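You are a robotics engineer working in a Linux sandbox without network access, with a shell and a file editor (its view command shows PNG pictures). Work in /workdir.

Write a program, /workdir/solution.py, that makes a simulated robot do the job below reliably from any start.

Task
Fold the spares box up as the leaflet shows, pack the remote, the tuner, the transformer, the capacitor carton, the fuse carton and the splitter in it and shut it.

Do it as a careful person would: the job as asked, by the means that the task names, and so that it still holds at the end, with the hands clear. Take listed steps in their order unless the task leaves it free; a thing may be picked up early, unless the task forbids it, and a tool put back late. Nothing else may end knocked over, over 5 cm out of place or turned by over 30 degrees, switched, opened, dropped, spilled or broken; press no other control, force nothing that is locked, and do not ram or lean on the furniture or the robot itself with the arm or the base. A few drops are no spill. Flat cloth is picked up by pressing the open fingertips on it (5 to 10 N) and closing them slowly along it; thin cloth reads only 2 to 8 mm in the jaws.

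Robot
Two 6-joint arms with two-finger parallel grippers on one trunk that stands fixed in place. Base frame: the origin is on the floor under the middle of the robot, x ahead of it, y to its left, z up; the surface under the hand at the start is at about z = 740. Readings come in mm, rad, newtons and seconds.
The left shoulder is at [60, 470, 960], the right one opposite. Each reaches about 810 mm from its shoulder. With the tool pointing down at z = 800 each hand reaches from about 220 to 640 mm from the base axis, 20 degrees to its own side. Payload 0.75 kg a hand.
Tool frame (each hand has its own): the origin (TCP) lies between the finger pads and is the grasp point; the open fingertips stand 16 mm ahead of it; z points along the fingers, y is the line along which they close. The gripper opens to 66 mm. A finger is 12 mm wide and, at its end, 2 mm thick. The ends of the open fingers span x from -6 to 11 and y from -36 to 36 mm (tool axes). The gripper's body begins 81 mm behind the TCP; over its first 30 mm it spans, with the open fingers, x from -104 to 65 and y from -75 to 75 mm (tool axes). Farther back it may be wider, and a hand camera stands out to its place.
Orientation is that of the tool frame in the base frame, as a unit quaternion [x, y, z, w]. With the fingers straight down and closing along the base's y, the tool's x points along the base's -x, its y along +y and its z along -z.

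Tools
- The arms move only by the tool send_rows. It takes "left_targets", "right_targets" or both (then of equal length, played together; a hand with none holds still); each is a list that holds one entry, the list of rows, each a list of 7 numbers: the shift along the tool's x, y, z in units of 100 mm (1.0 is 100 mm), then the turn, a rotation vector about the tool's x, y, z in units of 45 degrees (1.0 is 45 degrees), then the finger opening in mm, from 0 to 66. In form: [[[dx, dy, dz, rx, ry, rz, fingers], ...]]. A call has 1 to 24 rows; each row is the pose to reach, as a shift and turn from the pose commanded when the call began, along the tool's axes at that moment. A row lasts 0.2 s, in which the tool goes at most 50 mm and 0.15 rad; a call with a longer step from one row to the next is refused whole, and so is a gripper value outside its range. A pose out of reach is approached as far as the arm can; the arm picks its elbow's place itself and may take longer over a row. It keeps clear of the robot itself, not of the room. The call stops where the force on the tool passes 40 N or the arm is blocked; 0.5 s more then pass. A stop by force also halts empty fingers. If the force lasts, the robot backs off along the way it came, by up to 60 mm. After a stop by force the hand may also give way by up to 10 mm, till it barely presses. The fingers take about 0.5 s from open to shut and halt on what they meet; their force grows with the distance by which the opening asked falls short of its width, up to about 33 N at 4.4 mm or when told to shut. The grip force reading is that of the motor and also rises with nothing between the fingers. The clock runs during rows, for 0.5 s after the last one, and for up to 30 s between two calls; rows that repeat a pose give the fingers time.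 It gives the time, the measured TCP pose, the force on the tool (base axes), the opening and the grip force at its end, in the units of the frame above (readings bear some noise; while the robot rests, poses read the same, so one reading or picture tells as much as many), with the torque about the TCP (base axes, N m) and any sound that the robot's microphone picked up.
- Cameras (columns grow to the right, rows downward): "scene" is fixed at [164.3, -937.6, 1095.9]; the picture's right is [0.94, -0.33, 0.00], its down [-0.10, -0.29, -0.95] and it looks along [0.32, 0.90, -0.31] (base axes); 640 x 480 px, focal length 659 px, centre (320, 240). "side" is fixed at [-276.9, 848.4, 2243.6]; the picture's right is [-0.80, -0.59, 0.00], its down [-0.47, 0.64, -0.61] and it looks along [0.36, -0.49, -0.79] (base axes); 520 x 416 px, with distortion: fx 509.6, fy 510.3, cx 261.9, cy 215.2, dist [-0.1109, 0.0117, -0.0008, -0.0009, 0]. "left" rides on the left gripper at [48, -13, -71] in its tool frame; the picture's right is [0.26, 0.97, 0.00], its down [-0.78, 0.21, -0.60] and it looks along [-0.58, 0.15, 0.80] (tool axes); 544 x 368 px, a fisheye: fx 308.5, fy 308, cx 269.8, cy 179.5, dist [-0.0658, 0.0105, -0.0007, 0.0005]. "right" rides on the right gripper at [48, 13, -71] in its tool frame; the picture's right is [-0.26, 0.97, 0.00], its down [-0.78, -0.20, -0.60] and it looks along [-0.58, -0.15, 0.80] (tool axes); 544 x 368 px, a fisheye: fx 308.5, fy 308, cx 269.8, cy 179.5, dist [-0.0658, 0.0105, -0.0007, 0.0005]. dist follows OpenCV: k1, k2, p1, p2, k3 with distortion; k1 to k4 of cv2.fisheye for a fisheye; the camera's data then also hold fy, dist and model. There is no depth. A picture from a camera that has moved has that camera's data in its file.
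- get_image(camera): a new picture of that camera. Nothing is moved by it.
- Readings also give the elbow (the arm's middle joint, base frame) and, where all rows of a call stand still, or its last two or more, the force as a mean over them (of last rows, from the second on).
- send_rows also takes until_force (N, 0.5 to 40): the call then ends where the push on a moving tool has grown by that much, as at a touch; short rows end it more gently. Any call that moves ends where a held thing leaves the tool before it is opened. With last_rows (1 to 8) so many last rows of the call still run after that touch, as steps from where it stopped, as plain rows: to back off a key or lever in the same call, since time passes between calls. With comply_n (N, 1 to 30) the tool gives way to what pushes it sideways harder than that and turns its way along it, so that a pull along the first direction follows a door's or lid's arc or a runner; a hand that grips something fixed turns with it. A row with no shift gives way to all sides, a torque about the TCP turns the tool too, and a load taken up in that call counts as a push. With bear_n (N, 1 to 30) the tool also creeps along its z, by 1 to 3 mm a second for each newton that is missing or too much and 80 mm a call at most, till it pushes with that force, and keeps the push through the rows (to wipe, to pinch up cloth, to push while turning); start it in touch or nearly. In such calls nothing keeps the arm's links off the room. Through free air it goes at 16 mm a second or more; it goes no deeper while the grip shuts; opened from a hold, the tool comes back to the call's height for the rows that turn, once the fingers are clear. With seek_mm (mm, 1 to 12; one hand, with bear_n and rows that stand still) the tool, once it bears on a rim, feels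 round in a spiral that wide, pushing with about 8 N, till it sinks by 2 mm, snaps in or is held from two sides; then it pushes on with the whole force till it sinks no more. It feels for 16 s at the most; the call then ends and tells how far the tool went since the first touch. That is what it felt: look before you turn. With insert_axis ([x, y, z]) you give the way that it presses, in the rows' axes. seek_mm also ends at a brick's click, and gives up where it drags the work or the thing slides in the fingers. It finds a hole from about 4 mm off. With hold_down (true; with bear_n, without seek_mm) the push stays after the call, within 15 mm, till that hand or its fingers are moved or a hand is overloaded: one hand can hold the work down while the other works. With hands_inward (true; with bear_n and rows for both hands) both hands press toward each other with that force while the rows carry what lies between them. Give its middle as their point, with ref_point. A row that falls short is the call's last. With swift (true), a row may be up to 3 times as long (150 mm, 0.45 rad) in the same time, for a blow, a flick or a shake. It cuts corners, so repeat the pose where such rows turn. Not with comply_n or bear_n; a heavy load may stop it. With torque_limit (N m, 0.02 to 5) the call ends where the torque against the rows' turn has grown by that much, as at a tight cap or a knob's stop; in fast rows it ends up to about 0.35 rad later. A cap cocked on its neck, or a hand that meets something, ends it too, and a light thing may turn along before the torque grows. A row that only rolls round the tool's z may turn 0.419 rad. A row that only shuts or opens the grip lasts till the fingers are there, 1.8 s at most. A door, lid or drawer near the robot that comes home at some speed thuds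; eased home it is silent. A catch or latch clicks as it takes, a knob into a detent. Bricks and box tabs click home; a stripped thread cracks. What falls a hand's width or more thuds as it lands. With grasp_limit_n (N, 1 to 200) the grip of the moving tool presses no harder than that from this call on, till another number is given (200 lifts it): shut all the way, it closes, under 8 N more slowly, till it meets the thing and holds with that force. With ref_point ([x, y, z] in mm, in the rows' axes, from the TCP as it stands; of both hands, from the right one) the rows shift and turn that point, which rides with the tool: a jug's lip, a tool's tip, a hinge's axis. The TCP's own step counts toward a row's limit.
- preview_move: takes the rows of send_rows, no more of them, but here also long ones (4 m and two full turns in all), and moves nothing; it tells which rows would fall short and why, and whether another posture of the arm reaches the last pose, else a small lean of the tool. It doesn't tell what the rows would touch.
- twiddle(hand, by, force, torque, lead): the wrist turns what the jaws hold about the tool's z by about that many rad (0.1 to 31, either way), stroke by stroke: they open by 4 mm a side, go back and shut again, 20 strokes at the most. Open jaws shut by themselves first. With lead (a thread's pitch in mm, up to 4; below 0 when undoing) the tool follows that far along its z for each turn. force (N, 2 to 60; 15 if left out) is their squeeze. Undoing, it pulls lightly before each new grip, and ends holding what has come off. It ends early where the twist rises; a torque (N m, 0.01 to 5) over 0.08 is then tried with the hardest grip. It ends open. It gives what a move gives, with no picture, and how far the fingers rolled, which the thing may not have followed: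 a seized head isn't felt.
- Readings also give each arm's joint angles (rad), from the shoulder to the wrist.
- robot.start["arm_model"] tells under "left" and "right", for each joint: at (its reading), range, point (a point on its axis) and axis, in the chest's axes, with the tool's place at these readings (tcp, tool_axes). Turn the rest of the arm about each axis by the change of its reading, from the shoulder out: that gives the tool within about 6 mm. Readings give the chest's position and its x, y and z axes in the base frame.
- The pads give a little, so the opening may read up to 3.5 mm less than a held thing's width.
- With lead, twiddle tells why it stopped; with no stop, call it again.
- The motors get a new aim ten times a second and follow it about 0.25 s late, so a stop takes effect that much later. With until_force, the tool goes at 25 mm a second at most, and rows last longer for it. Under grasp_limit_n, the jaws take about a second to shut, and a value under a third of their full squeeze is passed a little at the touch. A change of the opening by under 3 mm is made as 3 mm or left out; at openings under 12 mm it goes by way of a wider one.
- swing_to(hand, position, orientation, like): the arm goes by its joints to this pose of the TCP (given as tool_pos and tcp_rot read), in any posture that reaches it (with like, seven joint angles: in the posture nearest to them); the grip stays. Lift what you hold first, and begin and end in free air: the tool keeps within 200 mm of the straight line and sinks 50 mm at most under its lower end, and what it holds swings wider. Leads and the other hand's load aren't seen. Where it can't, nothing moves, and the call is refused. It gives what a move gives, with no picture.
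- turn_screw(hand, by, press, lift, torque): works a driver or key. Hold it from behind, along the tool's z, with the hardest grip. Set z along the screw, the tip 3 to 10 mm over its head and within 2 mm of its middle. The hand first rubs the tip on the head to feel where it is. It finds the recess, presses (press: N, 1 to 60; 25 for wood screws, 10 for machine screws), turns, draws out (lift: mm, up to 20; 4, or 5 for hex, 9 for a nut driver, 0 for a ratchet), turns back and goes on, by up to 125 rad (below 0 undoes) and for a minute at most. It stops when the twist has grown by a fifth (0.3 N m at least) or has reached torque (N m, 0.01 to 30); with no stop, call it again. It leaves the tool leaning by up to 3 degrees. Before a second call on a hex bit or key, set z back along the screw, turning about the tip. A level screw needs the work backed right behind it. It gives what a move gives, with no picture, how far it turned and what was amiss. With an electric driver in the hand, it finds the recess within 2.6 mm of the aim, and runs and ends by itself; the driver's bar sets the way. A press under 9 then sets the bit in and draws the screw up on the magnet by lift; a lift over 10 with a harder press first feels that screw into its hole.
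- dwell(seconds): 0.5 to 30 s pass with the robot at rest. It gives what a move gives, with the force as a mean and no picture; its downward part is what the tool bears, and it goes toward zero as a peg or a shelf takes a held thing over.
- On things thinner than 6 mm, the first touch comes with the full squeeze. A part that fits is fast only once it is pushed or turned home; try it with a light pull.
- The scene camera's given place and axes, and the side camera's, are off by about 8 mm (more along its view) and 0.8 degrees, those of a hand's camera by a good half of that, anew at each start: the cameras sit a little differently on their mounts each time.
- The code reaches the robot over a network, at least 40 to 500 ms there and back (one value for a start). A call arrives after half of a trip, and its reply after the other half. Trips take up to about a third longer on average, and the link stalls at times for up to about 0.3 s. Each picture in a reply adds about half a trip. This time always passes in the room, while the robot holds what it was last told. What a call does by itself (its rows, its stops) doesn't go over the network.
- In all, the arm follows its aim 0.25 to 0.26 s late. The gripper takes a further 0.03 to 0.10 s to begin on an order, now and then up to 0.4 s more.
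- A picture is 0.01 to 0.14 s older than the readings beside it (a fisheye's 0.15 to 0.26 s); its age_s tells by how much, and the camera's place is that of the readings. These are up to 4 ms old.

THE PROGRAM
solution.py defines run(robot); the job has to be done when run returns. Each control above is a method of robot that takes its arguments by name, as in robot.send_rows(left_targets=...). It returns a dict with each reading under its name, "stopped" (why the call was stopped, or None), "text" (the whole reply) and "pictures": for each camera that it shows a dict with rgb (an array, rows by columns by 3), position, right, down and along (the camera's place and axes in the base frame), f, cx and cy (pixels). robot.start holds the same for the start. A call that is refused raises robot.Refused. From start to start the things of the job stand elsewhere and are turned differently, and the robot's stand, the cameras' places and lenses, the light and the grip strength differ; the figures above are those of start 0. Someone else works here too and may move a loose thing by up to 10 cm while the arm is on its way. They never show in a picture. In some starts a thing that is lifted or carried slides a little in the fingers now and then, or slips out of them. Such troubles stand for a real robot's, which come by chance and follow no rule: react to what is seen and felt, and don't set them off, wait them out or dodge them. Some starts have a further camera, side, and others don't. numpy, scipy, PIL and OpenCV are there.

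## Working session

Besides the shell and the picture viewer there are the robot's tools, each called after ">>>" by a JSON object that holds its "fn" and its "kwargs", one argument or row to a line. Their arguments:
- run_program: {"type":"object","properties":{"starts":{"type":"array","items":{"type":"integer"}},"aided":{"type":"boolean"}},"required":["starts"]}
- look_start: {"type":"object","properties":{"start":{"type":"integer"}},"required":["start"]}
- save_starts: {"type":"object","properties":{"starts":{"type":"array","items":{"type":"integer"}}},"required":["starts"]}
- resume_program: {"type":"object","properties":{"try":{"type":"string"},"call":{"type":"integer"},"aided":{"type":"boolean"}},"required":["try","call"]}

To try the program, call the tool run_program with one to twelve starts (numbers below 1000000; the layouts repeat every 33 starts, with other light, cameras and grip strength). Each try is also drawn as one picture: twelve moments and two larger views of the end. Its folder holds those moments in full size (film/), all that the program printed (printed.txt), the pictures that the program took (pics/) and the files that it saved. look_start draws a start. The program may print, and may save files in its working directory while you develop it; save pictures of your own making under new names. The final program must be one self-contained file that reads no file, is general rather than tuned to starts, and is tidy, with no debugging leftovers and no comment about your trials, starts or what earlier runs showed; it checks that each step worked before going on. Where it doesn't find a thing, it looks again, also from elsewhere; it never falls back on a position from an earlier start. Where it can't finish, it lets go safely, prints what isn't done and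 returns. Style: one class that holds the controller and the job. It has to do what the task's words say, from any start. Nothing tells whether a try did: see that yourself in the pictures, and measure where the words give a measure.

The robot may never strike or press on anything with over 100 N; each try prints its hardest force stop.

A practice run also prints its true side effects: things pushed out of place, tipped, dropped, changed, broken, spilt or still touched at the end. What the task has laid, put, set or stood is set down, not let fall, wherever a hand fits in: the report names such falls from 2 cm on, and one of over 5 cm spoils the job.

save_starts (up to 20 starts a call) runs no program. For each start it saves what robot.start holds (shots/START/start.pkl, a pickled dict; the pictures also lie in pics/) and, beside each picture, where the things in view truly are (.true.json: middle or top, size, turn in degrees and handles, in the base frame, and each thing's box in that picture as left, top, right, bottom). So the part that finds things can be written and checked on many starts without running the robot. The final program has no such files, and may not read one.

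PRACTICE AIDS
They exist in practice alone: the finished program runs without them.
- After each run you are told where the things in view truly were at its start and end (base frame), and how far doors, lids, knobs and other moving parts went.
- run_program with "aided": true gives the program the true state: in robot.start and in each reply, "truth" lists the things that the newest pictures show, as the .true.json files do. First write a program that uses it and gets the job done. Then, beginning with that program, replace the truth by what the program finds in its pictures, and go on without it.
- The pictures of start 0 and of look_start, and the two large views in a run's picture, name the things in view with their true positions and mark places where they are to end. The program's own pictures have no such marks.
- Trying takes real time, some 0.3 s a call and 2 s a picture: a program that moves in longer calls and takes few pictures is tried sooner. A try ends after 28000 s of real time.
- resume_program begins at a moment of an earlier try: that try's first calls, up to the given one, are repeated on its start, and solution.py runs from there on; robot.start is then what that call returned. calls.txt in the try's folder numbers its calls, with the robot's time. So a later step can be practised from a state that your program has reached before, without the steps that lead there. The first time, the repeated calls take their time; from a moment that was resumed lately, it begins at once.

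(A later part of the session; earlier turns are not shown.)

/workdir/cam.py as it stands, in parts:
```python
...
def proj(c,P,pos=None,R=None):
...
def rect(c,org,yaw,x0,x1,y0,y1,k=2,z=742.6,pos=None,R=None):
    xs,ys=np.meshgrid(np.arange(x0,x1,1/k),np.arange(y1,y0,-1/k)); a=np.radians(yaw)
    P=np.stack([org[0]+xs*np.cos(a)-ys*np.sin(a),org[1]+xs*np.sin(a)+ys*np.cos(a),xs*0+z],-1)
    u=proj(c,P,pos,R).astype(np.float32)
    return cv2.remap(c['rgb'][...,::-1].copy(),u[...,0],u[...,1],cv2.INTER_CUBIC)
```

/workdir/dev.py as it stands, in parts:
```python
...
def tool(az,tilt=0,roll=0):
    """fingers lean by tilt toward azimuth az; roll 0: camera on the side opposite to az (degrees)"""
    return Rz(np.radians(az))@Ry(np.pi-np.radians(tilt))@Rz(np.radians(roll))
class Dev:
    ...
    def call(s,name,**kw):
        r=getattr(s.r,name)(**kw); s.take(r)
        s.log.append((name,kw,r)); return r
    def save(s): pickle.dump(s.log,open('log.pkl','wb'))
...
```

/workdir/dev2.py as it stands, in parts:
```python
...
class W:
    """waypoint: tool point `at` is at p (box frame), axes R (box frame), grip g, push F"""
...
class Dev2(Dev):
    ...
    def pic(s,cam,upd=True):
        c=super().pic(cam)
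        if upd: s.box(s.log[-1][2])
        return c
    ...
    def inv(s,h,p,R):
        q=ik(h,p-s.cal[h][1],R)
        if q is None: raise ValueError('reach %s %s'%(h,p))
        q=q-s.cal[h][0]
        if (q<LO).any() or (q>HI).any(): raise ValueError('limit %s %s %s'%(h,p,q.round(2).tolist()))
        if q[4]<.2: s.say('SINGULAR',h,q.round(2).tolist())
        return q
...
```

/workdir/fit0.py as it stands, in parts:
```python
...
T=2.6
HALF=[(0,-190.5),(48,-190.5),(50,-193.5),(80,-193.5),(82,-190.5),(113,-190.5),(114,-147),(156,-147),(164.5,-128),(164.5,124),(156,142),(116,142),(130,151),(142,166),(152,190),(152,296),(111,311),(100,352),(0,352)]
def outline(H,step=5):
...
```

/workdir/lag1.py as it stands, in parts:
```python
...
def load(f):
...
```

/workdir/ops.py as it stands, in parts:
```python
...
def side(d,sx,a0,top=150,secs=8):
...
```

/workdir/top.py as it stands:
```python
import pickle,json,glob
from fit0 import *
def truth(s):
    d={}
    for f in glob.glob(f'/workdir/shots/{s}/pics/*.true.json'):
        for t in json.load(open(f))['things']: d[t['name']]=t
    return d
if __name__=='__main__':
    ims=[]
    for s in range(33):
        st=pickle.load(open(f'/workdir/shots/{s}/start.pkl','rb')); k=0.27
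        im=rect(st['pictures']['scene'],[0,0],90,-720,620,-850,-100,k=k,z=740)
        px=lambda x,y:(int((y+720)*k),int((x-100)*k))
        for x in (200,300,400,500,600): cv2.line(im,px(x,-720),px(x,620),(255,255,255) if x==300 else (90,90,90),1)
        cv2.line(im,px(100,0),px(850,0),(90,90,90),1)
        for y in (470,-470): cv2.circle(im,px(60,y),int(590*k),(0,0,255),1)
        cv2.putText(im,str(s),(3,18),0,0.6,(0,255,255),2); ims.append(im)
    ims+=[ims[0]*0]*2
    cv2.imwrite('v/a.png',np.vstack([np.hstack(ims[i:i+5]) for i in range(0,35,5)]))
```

View /workdir/v/m.png

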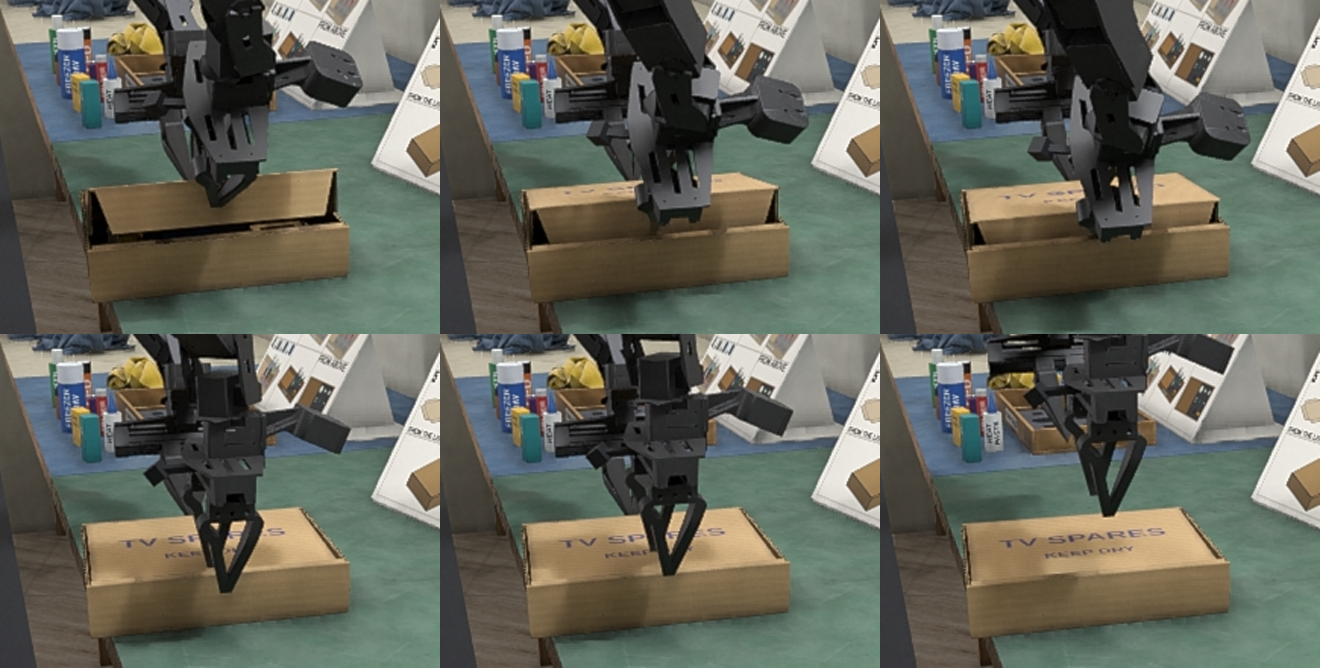

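```bash
cd /workdir
cat cam.py fit0.py cal0.py; python3 - <<'E'
import pickle
L=pickle.load(open('/workdir/runs/043_start0/log.pkl','rb'))
for n,k,r in L[:4]: print(n,[x for x in r if x!='text'],{c:(type(v),list(v)) for c,v in r.get('pictures',{}).items()})
print(L[1][2]['text'][:1500])
E
```

```text
import numpy as np, cv2
def camR(c): return np.c_[c['right'],c['down'],c['along']]
def proj(c,P,pos=None,R=None):
    pos=c['position'] if pos is None else pos; R=camR(c) if R is None else R
    X=(np.asarray(P,float)-pos)@R; fy=c.get('fy',c['f']); m=c.get('model')
    if m=='fisheye':
        r=np.hypot(X[...,0],X[...,1])+1e-9; t=np.arctan2(r,X[...,2]); k=c['dist']; t2=t*t
        s=t*(1+t2*(k[0]+t2*(k[1]+t2*(k[2]+t2*k[3]))))/r; x,y=X[...,0]*s,X[...,1]*s
    else:
        z=np.maximum(X[...,2],1e-3); x,y=X[...,0]/z,X[...,1]/z
        if m:
            k1,k2,p1,p2,k3=c['dist']; r2=np.minimum(x*x+y*y,1.5); s=1+r2*(k1+r2*(k2+r2*k3))
            x,y=x*s+2*p1*x*y+p2*(r2+2*x*x),y*s+p1*(r2+2*y*y)+2*p2*x*y
    return np.stack([c['cx']+c['f']*x,c['cy']+fy*y],-1)
def rect(c,org,yaw,x0,x1,y0,y1,k=2,z=742.6,pos=None,R=None):
    xs,ys=np.meshgrid(np.arange(x0,x1,1/k),np.arange(y1,y0,-1/k)); a=np.radians(yaw)
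    P=np.stack([org[0]+xs*np.cos(a)-ys*np.sin(a),org[1]+xs*np.sin(a)+ys*np.cos(a),xs*0+z],-1)
    u=proj(c,P,pos,R).astype(np.float32)
    return cv2.remap(c['rgb'][...,::-1].copy(),u[...,0],u[...,1],cv2.INTER_CUBIC)
import numpy as np,cv2,pickle
from scipy.ndimage import map_coordinates
from cam import *; from kin import *
from dev import rv,mat
T=2.6
HALF=[(0,-190.5),(48,-190.5),(50,-193.5),(80,-193.5),(82,-190.5),(113,-190.5),(114,-147),(156,-147),(164.5,-128),(164.5,124),(156,142),(116,142),(130,151),(142,166),(152,190),(152,296),(111,311),(100,352),(0,352)]
def outline(H,step=5):
    P=[];N=[]
    for sg in (1,-1):
        for a,b in zip(H[:-1],H[1:]):
            a=np.array(a,float);b=np.array(b,float);L=np.linalg.norm(b-a)
            if L<12: continue
            t=(b-a)/L
            for u in np.linspace(4,L-4,max(1,int(L/step))):
                p=a+t*u; P.append([sg*p[0],p[1],0]); N.append([sg*t[1],-t[0],0])
    return np.array(P),np.array(N)
def feats(c):
    im=cv2.GaussianBlur(c['rgb'].astype(np.float32),(0,0),0.7)
    return im
def search(c,im,P,N,pos,R,rng):
    P=P.copy(); P[:,2]+=np.where(((pos-P)*N).sum(1)>0,0,T)
    t=np.cross(N,[0,0,1.]); u=proj(c,P,pos,R); d=proj(c,P+t,pos,R)-u; n=np.c_[d[:,1],-d[:,0]]; n/=np.linalg.norm(n,axis=1)[:,None]+1e-9
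    n*=np.sign(((proj(c,P+N,pos,R)-u)*n).sum(1))[:,None]
    s=np.arange(-rng-3,rng+3.1,0.5); U=u[:,None]+n[:,None]*s[None,:,None]
    V=np.stack([map_coordinates(im[...,k],[U[...,1],U[...,0]],order=1,cval=np.nan) for k in range(3)],-1)
    ch=np.log(V[...,0]+5)-np.log(V[...,1]+5)
    g=V[:,5:-7,0]-V[:,7:-5,0]; ok=(ch[:,:-12]>0.04)&(ch[:,12:]<-0.08)&(V[:,12:,1]>45)
    g=np.nan_to_num(g*ok); j=g.argmax(1); i=np.arange(len(P)); j=np.clip(j,1,g.shape[1]-2)
    a,b,e=g[i,j-1],g[i,j],g[i,j+1]; good=(b>8)&(a>0)&(e>0)&(b>=a)&(b>=e)
    o=s[j+6]+0.25*(a-e)/np.minimum(a-2*b+e,-1e-6)
    return P[good],(u+n*o[:,None])[good],n[good]
def fitcam(c,P,N,rngs=(35,25,15,10,6,4,3,3)):
    im=feats(c); x=np.zeros(6); p0,R0=c['position'],camR(c); u_,_,v_=np.linalg.svd(R0); R0=u_@v_
    pose=lambda x:(p0+x[:3],mat(x[3:])@R0)
    sig=np.array([12,12,12,.06,.06,.06])
    for rng in rngs:
        Q,u,n=search(c,im,P,N,*pose(x),rng)
        f=lambda x:((proj(c,Q,*pose(x))-u)*n).sum(1)
        for it in range(4):
            r=f(x); J=np.stack([(f(x+np.eye(6)[k]*sig[k]*1e-3)-r)/1e-3 for k in range(6)],1)
            sc=rng/5; w=1/(1+(r/sc)**2)/(2*sc)**2
            H=J.T@(J*w[:,None])+np.eye(6); x-=sig*np.linalg.solve(H,J.T@(w*r)+x/sig)
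    return pose(x),x,np.median(abs(f(x))),len(Q),np.sqrt(np.diag(np.linalg.inv(H)))*sig
if __name__=='__main__':
    np.set_printoptions(precision=1,suppress=True,linewidth=200)
    L=pickle.load(open('runs/005_start0/log.pkl','rb'))
    P,N=outline(HALF); Rb=Rz(np.radians(-6)); o=np.array([394,-49,740.]); Pw=P@Rb.T+o; Nw=N@Rb.T
    ims=[]
    for i,(nm,kw,r) in enumerate(L[:30]):
        for k,c in r['pictures'].items():
            (p,R),x,e,n,sd=fitcam(c,Pw,Nw)
            print(i,k,x[:3],np.degrees(x[3:]),'%.2f'%e,n,sd[:3])
            if i in (2,3,9,15,16):
                im=rect(c,o,-6,-10,180,-210,370,k=2,pos=p,R=R)
                cv2.polylines(im,[np.int32((np.array(HALF)*[2,-2]+[20,740])*8)],False,(0,0,255),1,cv2.LINE_AA,3)
                for x in (116.5,): cv2.line(im,(int(2*x+20),0),(int(2*x+20),1200),(255,0,0),1)
                for y in (-91.6,91.6,139.6,312.5,-139.7): cv2.line(im,(0,int(740-2*y)),(100,int(740-2*y)),(255,0,0),1)
                ims.append(im)
    cv2.imwrite('v/a.png',np.hstack(ims))
from fit0 import *
import fing,sys
from scipy.optimize import least_squares
from dev import Ro
np.set_printoptions(precision=1,suppress=True,linewidth=200)
G=np.array([9.33,-0.47,0.35,2.07,0.21,0.42,0.05,0.09,0,0.07])
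L=pickle.load(open('runs/005_start0/log.pkl','rb'))
P,N=outline(HALF); Rb=Rz(np.radians(-6)); o=np.array([394,-49,740.]); Pw=P@Rb.T+o; Nw=N@Rb.T
def grav(h,q):
    p,R,e,w=fk(h,q,True); S=sh(h); az=Rz(SG[h]*q[0]); a1=az[:,1]; Rf=az@Ry(q[1]+q[2]); a3=Rf[:,2]*SG[h]; a4=(Rf@Rz(SG[h]*q[3]))[:,1]
    ms=[(0.8,(S+e)/2,1),(0.9,(e+w)/2,2),(1.0,w+R[:,2]*90-R[:,0]*10,5)]
    tq=lambda o,a,k:sum(m*np.cross(c-o,[0,0,-9.81e-3])@a for m,c,j in ms if j>=k)
    return np.array([0,tq(S,a1,1),tq(e,a1,2),tq(w,a3,3),tq(w,a4,4),tq(w,R[:,2]*SG[h],5)])
for h in SG:
    obs=[]
    for i,(nm,kw,r) in enumerate(L[:30]):
        if 'left_tool_pos' in r: q=q6(r[h+'_joint angles'])
        c=r['pictures'].get(h)
        if c is None: continue
        if i==0: xm,okf,uf,nf,_=fing.fit(h,c,G); c0=c
        (p,R),x,e,n,sd=fitcam(c,Pw,Nw); obs.append((i,c,q,search(c,feats(c),Pw,Nw,p,R,3)))
    Pf=fing.edges(G)[0][okf]
    sg=np.r_[fing.sig,[.03]*6,0.01,0.01,0.01,.02,.02,[8]*3,[.03]*3,[2,2,.006]]
    for name,mask in (('offsets',[1]*12+[0]*11+[1]*3),('+sag',[1]*17+[0]*6+[1]*3),('+tcp',[1]*26),('tcp only',[1]*6+[0]*11+[1]*9)):
        def cam(v,q,k):
            v=v*sg; p,R=fk(h,q+v[6:12]+np.r_[0,v[12:17]]*grav(h,q)); p=p+R@v[17:20]; R=R@mat(v[20:23]); p=Rz(v[25])@(p-o)+o+[v[23],v[24],0]; R=Rz(v[25])@R
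            R=mat(k[3:]*.002)@R; p=p+k[:3]*.5
            mp,mR=fing.pose(h,v[:6]); return p+R@mp,R@mR,p,R
        def res(z):
            v=z[:26]*mask; K=z[26:].reshape(-1,6)
            return np.concatenate([z,((proj(c0,Pf,*fing.pose(h,v[:6]*sg[:6]))-uf[okf])*nf[okf]).sum(1)]+[((proj(c,Q,*cam(v,q,k)[:2])-u)*n).sum(1)*.7 for (i,c,q,(Q,u,n)),k in zip(obs,K)])
        r=least_squares(res,np.zeros(26+6*len(obs)),max_nfev=12); v=r.x[:26]*mask*sg; K=r.x[26:].reshape(-1,6)
        print(h,name,'cost %.0f'%r.cost,'Krms %.2f'%np.sqrt((K**2).mean()),'mount',v[:3],'dq',np.degrees(v[6:12]),'sag',np.degrees(v[12:17]),'tcp',v[17:20],np.degrees(v[20:23]),v[23:25])
        if name=='+tcp':
            for (i,c,q,_),k in zip(obs,K):
                p,R=fk(h,q); _,_,p2,R2=cam(r.x[:26],q,k); print('   ',i,p2-p,np.degrees(rv(R.T@R2)),k)
start ['stopped', 'time_s', 'left_tool_pos', 'left_tcp_rot', 'left_wrist_force', 'left_ft_torque', 'left_opening', 'left_finger_force', 'left_joint angles', 'left_elbow', 'right_tool_pos', 'right_tcp_rot', 'right_wrist_force', 'right_ft_torque', 'right_opening', 'right_finger_force', 'right_joint angles', 'right_elbow', 'chest position', 'chest axes', 'taken', 'truth', 'pictures', 'arm_model'] {'scene': (<class 'dict'>, ['position', 'right', 'down', 'along', 'f', 'cx', 'cy', 'age_s', 'rgb'])}
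send_rows ['stopped', 'time_s', 'left_tool_pos', 'left_tcp_rot', 'left_wrist_force', 'left_ft_torque', 'left_opening', 'left_finger_force', 'left_joint angles', 'left_elbow', 'right_tool_pos', 'right_tcp_rot', 'right_wrist_force', 'right_ft_torque', 'right_opening', 'right_finger_force', 'right_joint angles', 'right_elbow', "left joints allow a turn about the tool's z of", 'chest position', 'chest axes', 'truth', 'pictures', 'qc_left'] {}
get_image ['stopped', 'taken', 'truth', 'pictures'] {'scene': (<class 'dict'>, ['position', 'right', 'down', 'along', 'f', 'cx', 'cy', 'age_s', 'rgb', 'q'])}
send_rows ['stopped', 'time_s', 'left_tool_pos', 'left_tcp_rot', 'left_wrist_force', 'left_ft_torque', 'left_opening', 'left_finger_force', 'left_joint angles', 'left_elbow', 'right_tool_pos', 'right_tcp_rot', 'right_wrist_force', 'right_ft_torque', 'right_opening', 'right_finger_force', 'right_joint angles', 'right_elbow', "right joints allow a turn about the tool's z of", 'chest position', 'chest axes', 'truth', 'pictures', 'qc_right'] {}
time_s: 601.1
left_tool_pos: [368.8, 0.8, 843.5]
left_tcp_rot: [0.623, 0.639, -0.328, 0.31]
left_wrist_force: [-0.6, -1.5, 2.7]
left_ft_torque: [-0.01, 0.02, 0.03]
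left_opening: 0.0
left_finger_force: 22.3
left_joint angles: [0.78, 0.618, 0.0, 1.721, 1.503, 0.621, -2.0]
left_elbow: [217.9, 313.9, 1170.1]
right_tool_pos: [342.4, -242.8, 876.4]
right_tcp_rot: [0.035, 0.999, 0.034, 0.008]
right_wrist_force: [1.0, 0.5, -0.4]
right_ft_torque: [0.01, -0.01, 0.0]
right_opening: 0.0
right_finger_force: 26.0
right_joint angles: [0.654, 0.155, 0.0, 2.025, 0.054, 0.908, 0.691]
right_elbow: [143.0, -406.1, 1247.0]
left joints allow a turn about the tool's z of: [1.047, -5.061]
chest position: [0.1, -0.0, 959.9]
chest axes: [[1.0, 0.0, 0.0], [0.0, 1.0, 0.0], [0.0, 0.0, 1.0]]
```

```bash
cd /workdir && python3 - <<'E'
import pickle,numpy as np
from top import truth
np.set_printoptions(precision=0,suppress=True,linewidth=200)
for s in range(33):
    S=pickle.load(open(f'shots/{s}/start.pkl','rb')); T=truth(s); b=T['spares box']
    c=S['pictures']['scene']
    f=lambda n:'%4d,%4d'%tuple(T[n]['centre'][:2]) if n in T else '    ?    '
    print('%2d'%s,'box',f('spares box'),'%3d z%d'%(b['yaw'],b['centre'][2]),'sc',np.array(c['position']),'S' if 'side' in S['pictures'] else '-','|',*[f(n) for n in('remote','transformer','tuner','capacitor carton','fuse carton','splitter','box leaflet','reflector screen')])
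print(sorted({n for s in range(33) for n in truth(s)}))
E
```

```text
 0 box  394, -49  -6 z741 sc [ 164. -938. 1096.] S |  394, 402  597, 379  415,-426  445,-330  555,-458  327,-318     ?      470,-563
 1 box  347,-124  -4 z741 sc [ 116.  786. 1229.] S |  358, 314  536, 244  378,-444  278,-457  531,-326  495,-488     ?         ?    
 2 box  384,-214  -7 z741 sc [ 376.  737. 1174.] S |  397, 233  533, 154  462,-595  264,-506  351,-464  361,-549     ?         ?    
 3 box  388, -42  36 z741 sc [ 688. -831. 1106.] S |  290, 436  403, 400  494,-395  640,-279  323,-319  519,-326     ?      420,-513
 4 box  410, -39  10 z741 sc [  88.  858. 1151.] S |  556, 412  512, 324  567,-407  406,-397  298,-379  446,-283     ?      470,-563
 5 box  403, -47   8 z741 sc [ 316.  899. 1056.] S |  493, 366  599, 308  384,-293  394,-411  306,-383  474,-384     ?         ?    
 6 box  352, -82   8 z741 sc [ 310.  895. 1122.] S |  380, 388  465, 357  533,-347  357,-336  246,-356  382,-477     ?         ?    
 7 box  361, -53   8 z741 sc [ 102. -877. 1248.] S |  554, 351  376, 348  513,-288  595,-410  393,-454  320,-300     ?         ?    
 8 box  316,-151  16 z741 sc [ 677. -922. 1108.] S |  389, 253  426, 377  421,-396  224,-467  331,-444  516,-406     ?      370,-613
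 9 box  493,   5  -5 z741 sc [ 266. -785. 1139.] S |  341, 432  506, 398  618,-251  382,-247  309,-255  481,-255     ?         ?    
10 box  420, -34   8 z741 sc [ 123. 1201. 1244.] S |  592, 355  264, 416  474,-284  370,-311  287,-297  492,-368     ?         ?    
11 box  457,-110  -4 z741 sc [ 249.  891. 1137.] S |  326, 356  470, 296  534,-455  512,-356  337,-362  431,-486     ?         ?    
12 box  359,-201 -18 z741 sc [ 128.  801. 1141.] S |  321, 299  532, 214  573,-398  531,-509  271,-455  403,-477     ?         ?    
13 box  366, -91  24 z741 sc [ 360. -892. 1275.] S |  282, 330  400, 303  246,-322  563,-380  302,-420  433,-385     ?         ?    
14 box  352,-218  10 z741 sc [ 623. -922. 1253.] S |  271, 270  395, 313  588,-438  502,-477  300,-526  387,-460     ?         ?    
15 box  321,-183 -18 z741 sc [  339. -1051.  1072.] S |  341, 280  527, 197  352,-506  476,-397  235,-402  261,-475     ?      370,-613
16 box  424, -94  31 z741 sc [ 160. -892. 1170.] S |  644, 377  423, 401  646,-313  544,-345  445,-416  311,-354     ?         ?    
17 box  340,-135  10 z741 sc [ 146. -978. 1157.] S |  270, 277  378, 322  482,-474  245,-456  526,-303  250,-362     ?         ?    
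18 box  353, -72 -10 z741 sc [ 251.  952. 1077.] S |  396, 430  523, 287  224,-361  407,-355  499,-334  372,-445     ?      370,-563
19 box  416,-154  10 z741 sc [  303. -1019.  1245.] S |  349, 280  586, 205  415,-413  303,-404  624,-367  480,-572     ?         ?    
20 box  392,-119  -3 z741 sc [ 248. -918. 1051.] S |  367, 411  549, 290  622,-313  351,-387  427,-403  563,-420     ?         ?    
21 box  360,-127 -19 z741 sc [ 214. 1142. 1118.] S |  257, 255  487, 260  420,-396  524,-402  273,-383  447,-487     ?         ?    
22 box  393, -31  -2 z741 sc [ 114. -860. 1136.] S |  370, 486  504, 444  603,-339  257,-326  481,-293  575,-247     ?         ?    
23 box  359, -33  15 z741 sc [  98.  811. 1089.] S |  504, 324  247, 340  288,-424  431,-321  391,-462  504,-323     ?         ?    
24 box  386,-174  18 z741 sc [ 188. 1166. 1177.] S |  407, 258  555, 337  312,-513  523,-450  392,-426  429,-505     ?         ?    
25 box  408,-158  -1 z741 sc [ 439.  792. 1131.] S |  453, 283  329, 316  537,-400  375,-402  491,-518  336,-550     ?         ?    
26 box  296, -77  -5 z741 sc [ 724.  740. 1184.] S |  387, 341  521, 325  518,-327  394,-416  297,-460  310,-384     ?      370,-613
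27 box  378, -19  18 z741 sc [ 147. -895. 1167.] S |  482, 452  513, 362  492,-372  400,-389  663,-108  296,-300     ?         ?    
28 box  333, -90  24 z741 sc [ 722. 1260. 1149.] S |  261, 415  458, 336  350,-372  359,-472  216,-357  271,-443     ?         ?    
29 box  407,-203  18 z741 sc [ 177.  691. 1277.] S |  311, 240  432, 199  568,-569  503,-433  324,-492  450,-552     ?         ?    
30 box  364,-224   6 z741 sc [ 326.  813. 1062.] S |  274, 259  390, 178  373,-571  292,-620  303,-501  439,-474     ?         ?    
31 box  357,-119 -17 z741 sc [ 295.  835. 1212.] S |  414, 305  343, 387  447,-365  346,-432  362,-517  219,-353     ?      370,-613
32 box  403,-108  -3 z741 sc [  99. -997. 1133.] S |  340, 299  437, 369  609,-361  343,-519  460,-436  562,-467     ?      470,-613
['capacitor carton', 'fuse carton', 'reflector screen', 'remote', 'spares box', 'spares box back wall', 'spares box front wall', 'spares box inner wall', 'spares box inside', 'spares box left back ear', 'spares box left front ear', 'spares box left lid wing', 'spares box left side', 'spares box lid', 'spares box lid flap', 'spares box right back ear', 'spares box right front ear', 'spares box right lid wing', 'spares box right side', 'spares box wall top', 'splitter', 'transformer', 'tuner']
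```

```bash
cd /workdir && cat > ov.py <<'E'
import sys,pickle,numpy as np,cv2
from cam import *
ims=[]
for s in map(int,sys.argv[1].split(',')):
    S=pickle.load(open(f'shots/{s}/start.pkl','rb')); c=S['pictures']['side']; k=.3
    im=rect(c,(0,0),90,-750,750,-900,-100,k=k)[::-1,::-1].copy()
    f=lambda x,y:(int((750-y)*k),int((900-x)*k))
    for y in range(-600,601,200): cv2.putText(im,str(y),(f(0,y)[0]-12,10),0,.3,(0,255,255),1); cv2.line(im,(f(0,y)[0],12),(f(0,y)[0],18),(0,255,255))
    for x in range(200,801,200): cv2.putText(im,str(x),(0,f(x,0)[1]+3),0,.3,(0,255,255),1)
    cv2.rectangle(im,f(390-164,-50-193),f(390+164,-50+352),(0,0,255),1); cv2.putText(im,str(s),(400,230),0,.6,(255,255,255),2); ims.append(im)
while len(ims)%3: ims.append(ims[0]*0)
cv2.imwrite('v/m.png',np.vstack([np.hstack(ims[i:i+3]) for i in range(0,len(ims),3)]))
E
python3 ov.py 2,12,14,15,29,30,9,10,27,8,21,28
```

```text
(no output)
```

View /workdir/v/m.png

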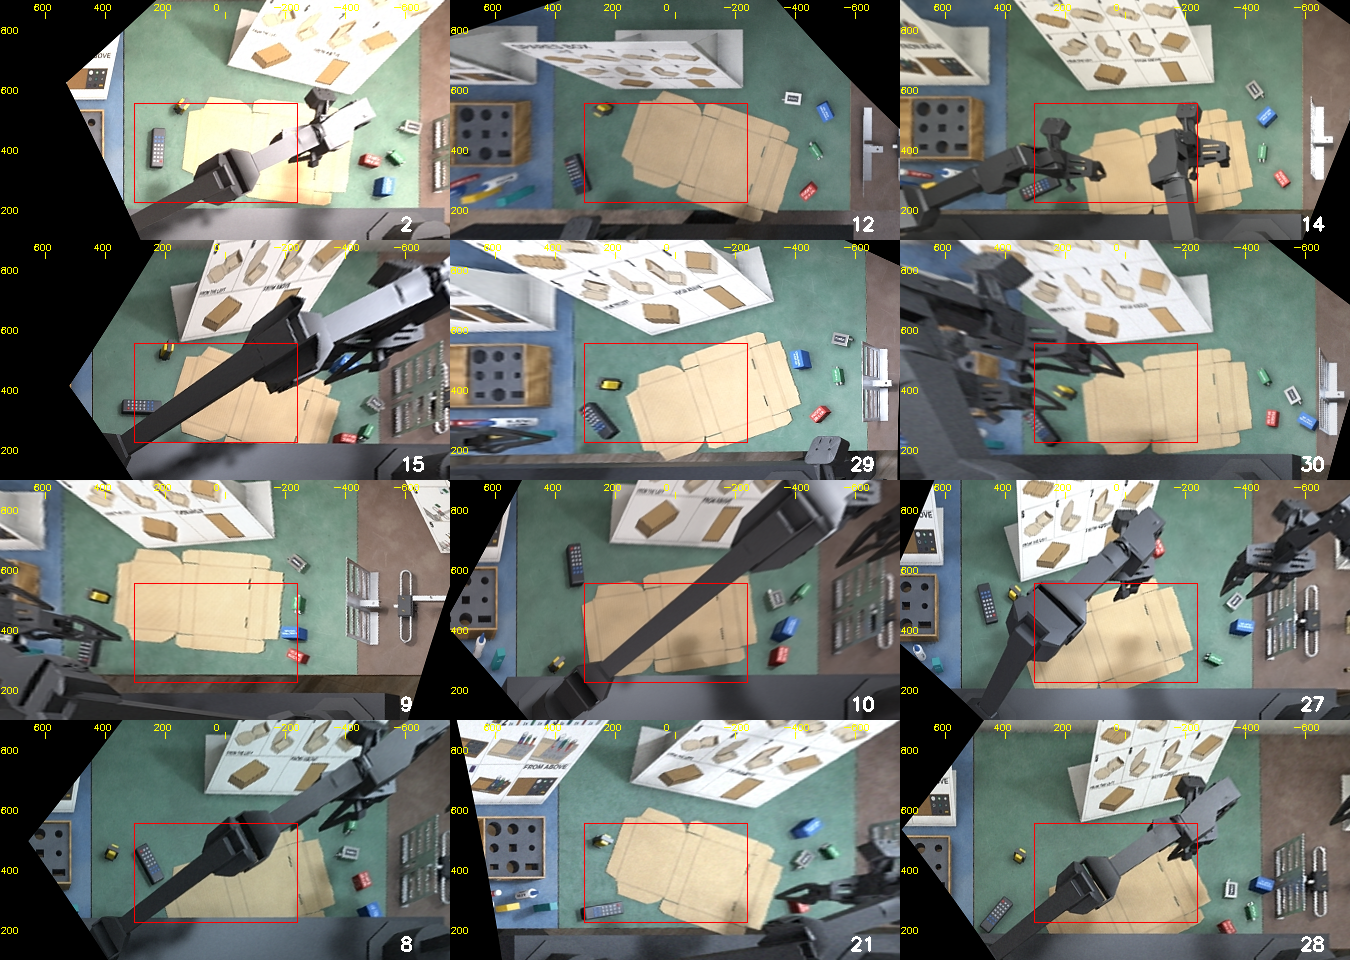

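```bash
cd /workdir
cat > solution.py <<'E'
import sys; sys.path.insert(0,'/workdir')
from dev2 import *
from cam import *
from fit0 import outline,HALF
MOUNT={h:(np.array([48,13*SG[h],-71.]),np.array([[-.26*SG[h],.97,0],[-.78,-.205*SG[h],-.6],[-.58,-.15*SG[h],.8]]).T) for h in SG}
BODY=np.array([[0,35,16],[0,-35,16],[0,75,-81],[0,-75,-81],[-104,0,-81],[65,0,-81],[0,0,-200]],float)
def safe(h,q,z=825):
    p,R=fk(h,q); B=p+BODY@R.T
    return B[:,2].min()>z and B[:,0].min()>215 and (B[:,0]<520+(B[:,2]-740)*.4).all() and (abs(B[:,1])<330+np.maximum(B[:,2]-900,0)*3).all()
def poses(h,bo,bR,c,n,rng):
    P=outline(HALF)[0]@bR.T+bo; out=[]
    while len(out)<n:
        R=Rx(np.radians(SG[h]*rng.uniform(-20,50)))@Ry(np.radians(rng.uniform(-25,25)))@tool(0)@Rz(-SG[h]*np.radians(rng.uniform(-90,210)))
        p=np.array([rng.uniform(260,540),-SG[h]*rng.uniform(-100,330),rng.uniform(840,1000)]); q=ik(h,p,R)
        if q is None or q[4]<.3 or (q<LO+.15).any() or (q>HI-.15).any() or q[2]<.7 or not safe(h,q): continue
        u=proj(c,P,p+R@MOUNT[h][0],R@MOUNT[h][1]); ok=(u[:,0]>5)&(u[:,0]<540)&(u[:,1]>5)&(u[:,1]<230)
        if ok.mean()>.5: out.append(q)
    return out
def goq(d,h,q,bR=None):
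    q0=d.inv(h,*d.aim[h]); k=int(abs(q-q0).sum()/.25)+2; ws=[]
    for u in np.linspace(0,1,k)[1:]:
        p,R=fk(h,q0+(q-q0)*u); ws.append(W(d.bR.T@(p-d.bo),d.bR.T@R,66,at=(0,0,0)))
    d.run(**{h:ws},v=45,w=.14,hold=1,quiet=True)
def run(robot):
    d=Dev2(robot,{h:(np.zeros(6),np.zeros(3)) for h in SG}); rng=np.random.default_rng(int(robot.start['left_tool_pos'][0]))
    try:
        home={h:ik(h,np.array([330,-400*SG[h],1030.]),tool(20*SG[h])) for h in SG}
        for h in SG: goq(d,h,home[h])
        for h in SG:
            Q=poses(h,d.bo,d.bR,robot.start['pictures'][h],44,rng); q=home[h]
            while Q:
                Q.sort(key=lambda x:abs(x-q).sum()); 
                g=[i for i,x in enumerate(Q) if all(safe(h,q+(x-q)*u,800) for u in np.linspace(0,1,9))]
                if not g: break
                q=Q.pop(g[0]); goq(d,h,q); d.call('dwell',seconds=.5); c=d.pic(h,False); c['dir']=d.dir[h].copy()
            p,R=fk(h,q); q2=ik(h,np.array([380,-200*SG[h],1000]),R); goq(d,h,home[h] if q2 is None else q2) if False else None
            for u in (.5,1): 
                x=q+(home[h]-q)*u; x[1]-=.15*(u<1); goq(d,h,x)
    finally: d.save()
E
python3 dry.py 0 2>&1 | tail -3; grep -c SING /tmp/log.txt;  grep -c pic /tmp/log.txt; python3 dry.py 9 | tail -1; python3 dry.py 20 | tail -1
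```

```text
dry ok, s: 484.9
0
87
dry ok, s: 487.6000000000003
dry ok, s: 480.29999999999984
```

```bash
cd /workdir && ls && cat solution.py
```

```text
__pycache__
cal0.py
cam.py
crop.py
dev.py
dev2.py
dry.py
fing.py
fit0.py
kin.py
kp0.py
lag0.py
lag1.py
lag2.py
lay.py
lf
lg
mont.py
ops.py
ops2.py
ov.py
parts.py
pics
qerr.py
runs
shots
solution.py
st
start0
top.py
v
import sys; sys.path.insert(0,'/workdir')
from dev2 import *
from cam import *
from fit0 import outline,HALF
MOUNT={h:(np.array([48,13*SG[h],-71.]),np.array([[-.26*SG[h],.97,0],[-.78,-.205*SG[h],-.6],[-.58,-.15*SG[h],.8]]).T) for h in SG}
BODY=np.array([[0,35,16],[0,-35,16],[0,75,-81],[0,-75,-81],[-104,0,-81],[65,0,-81],[0,0,-200]],float)
def safe(h,q,z=825):
    p,R=fk(h,q); B=p+BODY@R.T
    return B[:,2].min()>z and B[:,0].min()>215 and (B[:,0]<520+(B[:,2]-740)*.4).all() and (abs(B[:,1])<330+np.maximum(B[:,2]-900,0)*3).all()
def poses(h,bo,bR,c,n,rng):
    P=outline(HALF)[0]@bR.T+bo; out=[]
    while len(out)<n:
        R=Rx(np.radians(SG[h]*rng.uniform(-20,50)))@Ry(np.radians(rng.uniform(-25,25)))@tool(0)@Rz(-SG[h]*np.radians(rng.uniform(-90,210)))
        p=np.array([rng.uniform(260,540),-SG[h]*rng.uniform(-100,330),rng.uniform(840,1000)]); q=ik(h,p,R)
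        if q is None or q[4]<.3 or (q<LO+.15).any() or (q>HI-.15).any() or q[2]<.7 or not safe(h,q): continue
        u=proj(c,P,p+R@MOUNT[h][0],R@MOUNT[h][1]); ok=(u[:,0]>5)&(u[:,0]<540)&(u[:,1]>5)&(u[:,1]<230)
        if ok.mean()>.5: out.append(q)
    return out
def goq(d,h,q,bR=None):
    q0=d.inv(h,*d.aim[h]); k=int(abs(q-q0).sum()/.25)+2; ws=[]
    for u in np.linspace(0,1,k)[1:]:
        p,R=fk(h,q0+(q-q0)*u); ws.append(W(d.bR.T@(p-d.bo),d.bR.T@R,66,at=(0,0,0)))
    d.run(**{h:ws},v=45,w=.14,hold=1,quiet=True)
def run(robot):
    d=Dev2(robot,{h:(np.zeros(6),np.zeros(3)) for h in SG}); rng=np.random.default_rng(int(robot.start['left_tool_pos'][0]))
    try:
        home={h:ik(h,np.array([330,-400*SG[h],1030.]),tool(20*SG[h])) for h in SG}
        for h in SG: goq(d,h,home[h])
        for h in SG:
            Q=poses(h,d.bo,d.bR,robot.start['pictures'][h],44,rng); q=home[h]
            while Q:
                Q.sort(key=lambda x:abs(x-q).sum()); 
                g=[i for i,x in enumerate(Q) if all(safe(h,q+(x-q)*u,800) for u in np.linspace(0,1,9))]
                if not g: break
                q=Q.pop(g[0]); goq(d,h,q); d.call('dwell',seconds=.5); c=d.pic(h,False); c['dir']=d.dir[h].copy()
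            p,R=fk(h,q); q2=ik(h,np.array([380,-200*SG[h],1000]),R); goq(d,h,home[h] if q2 is None else q2) if False else None
            for u in (.5,1): 
                x=q+(home[h]-q)*u; x[1]-=.15*(u<1); goq(d,h,x)
    finally: d.save()
```

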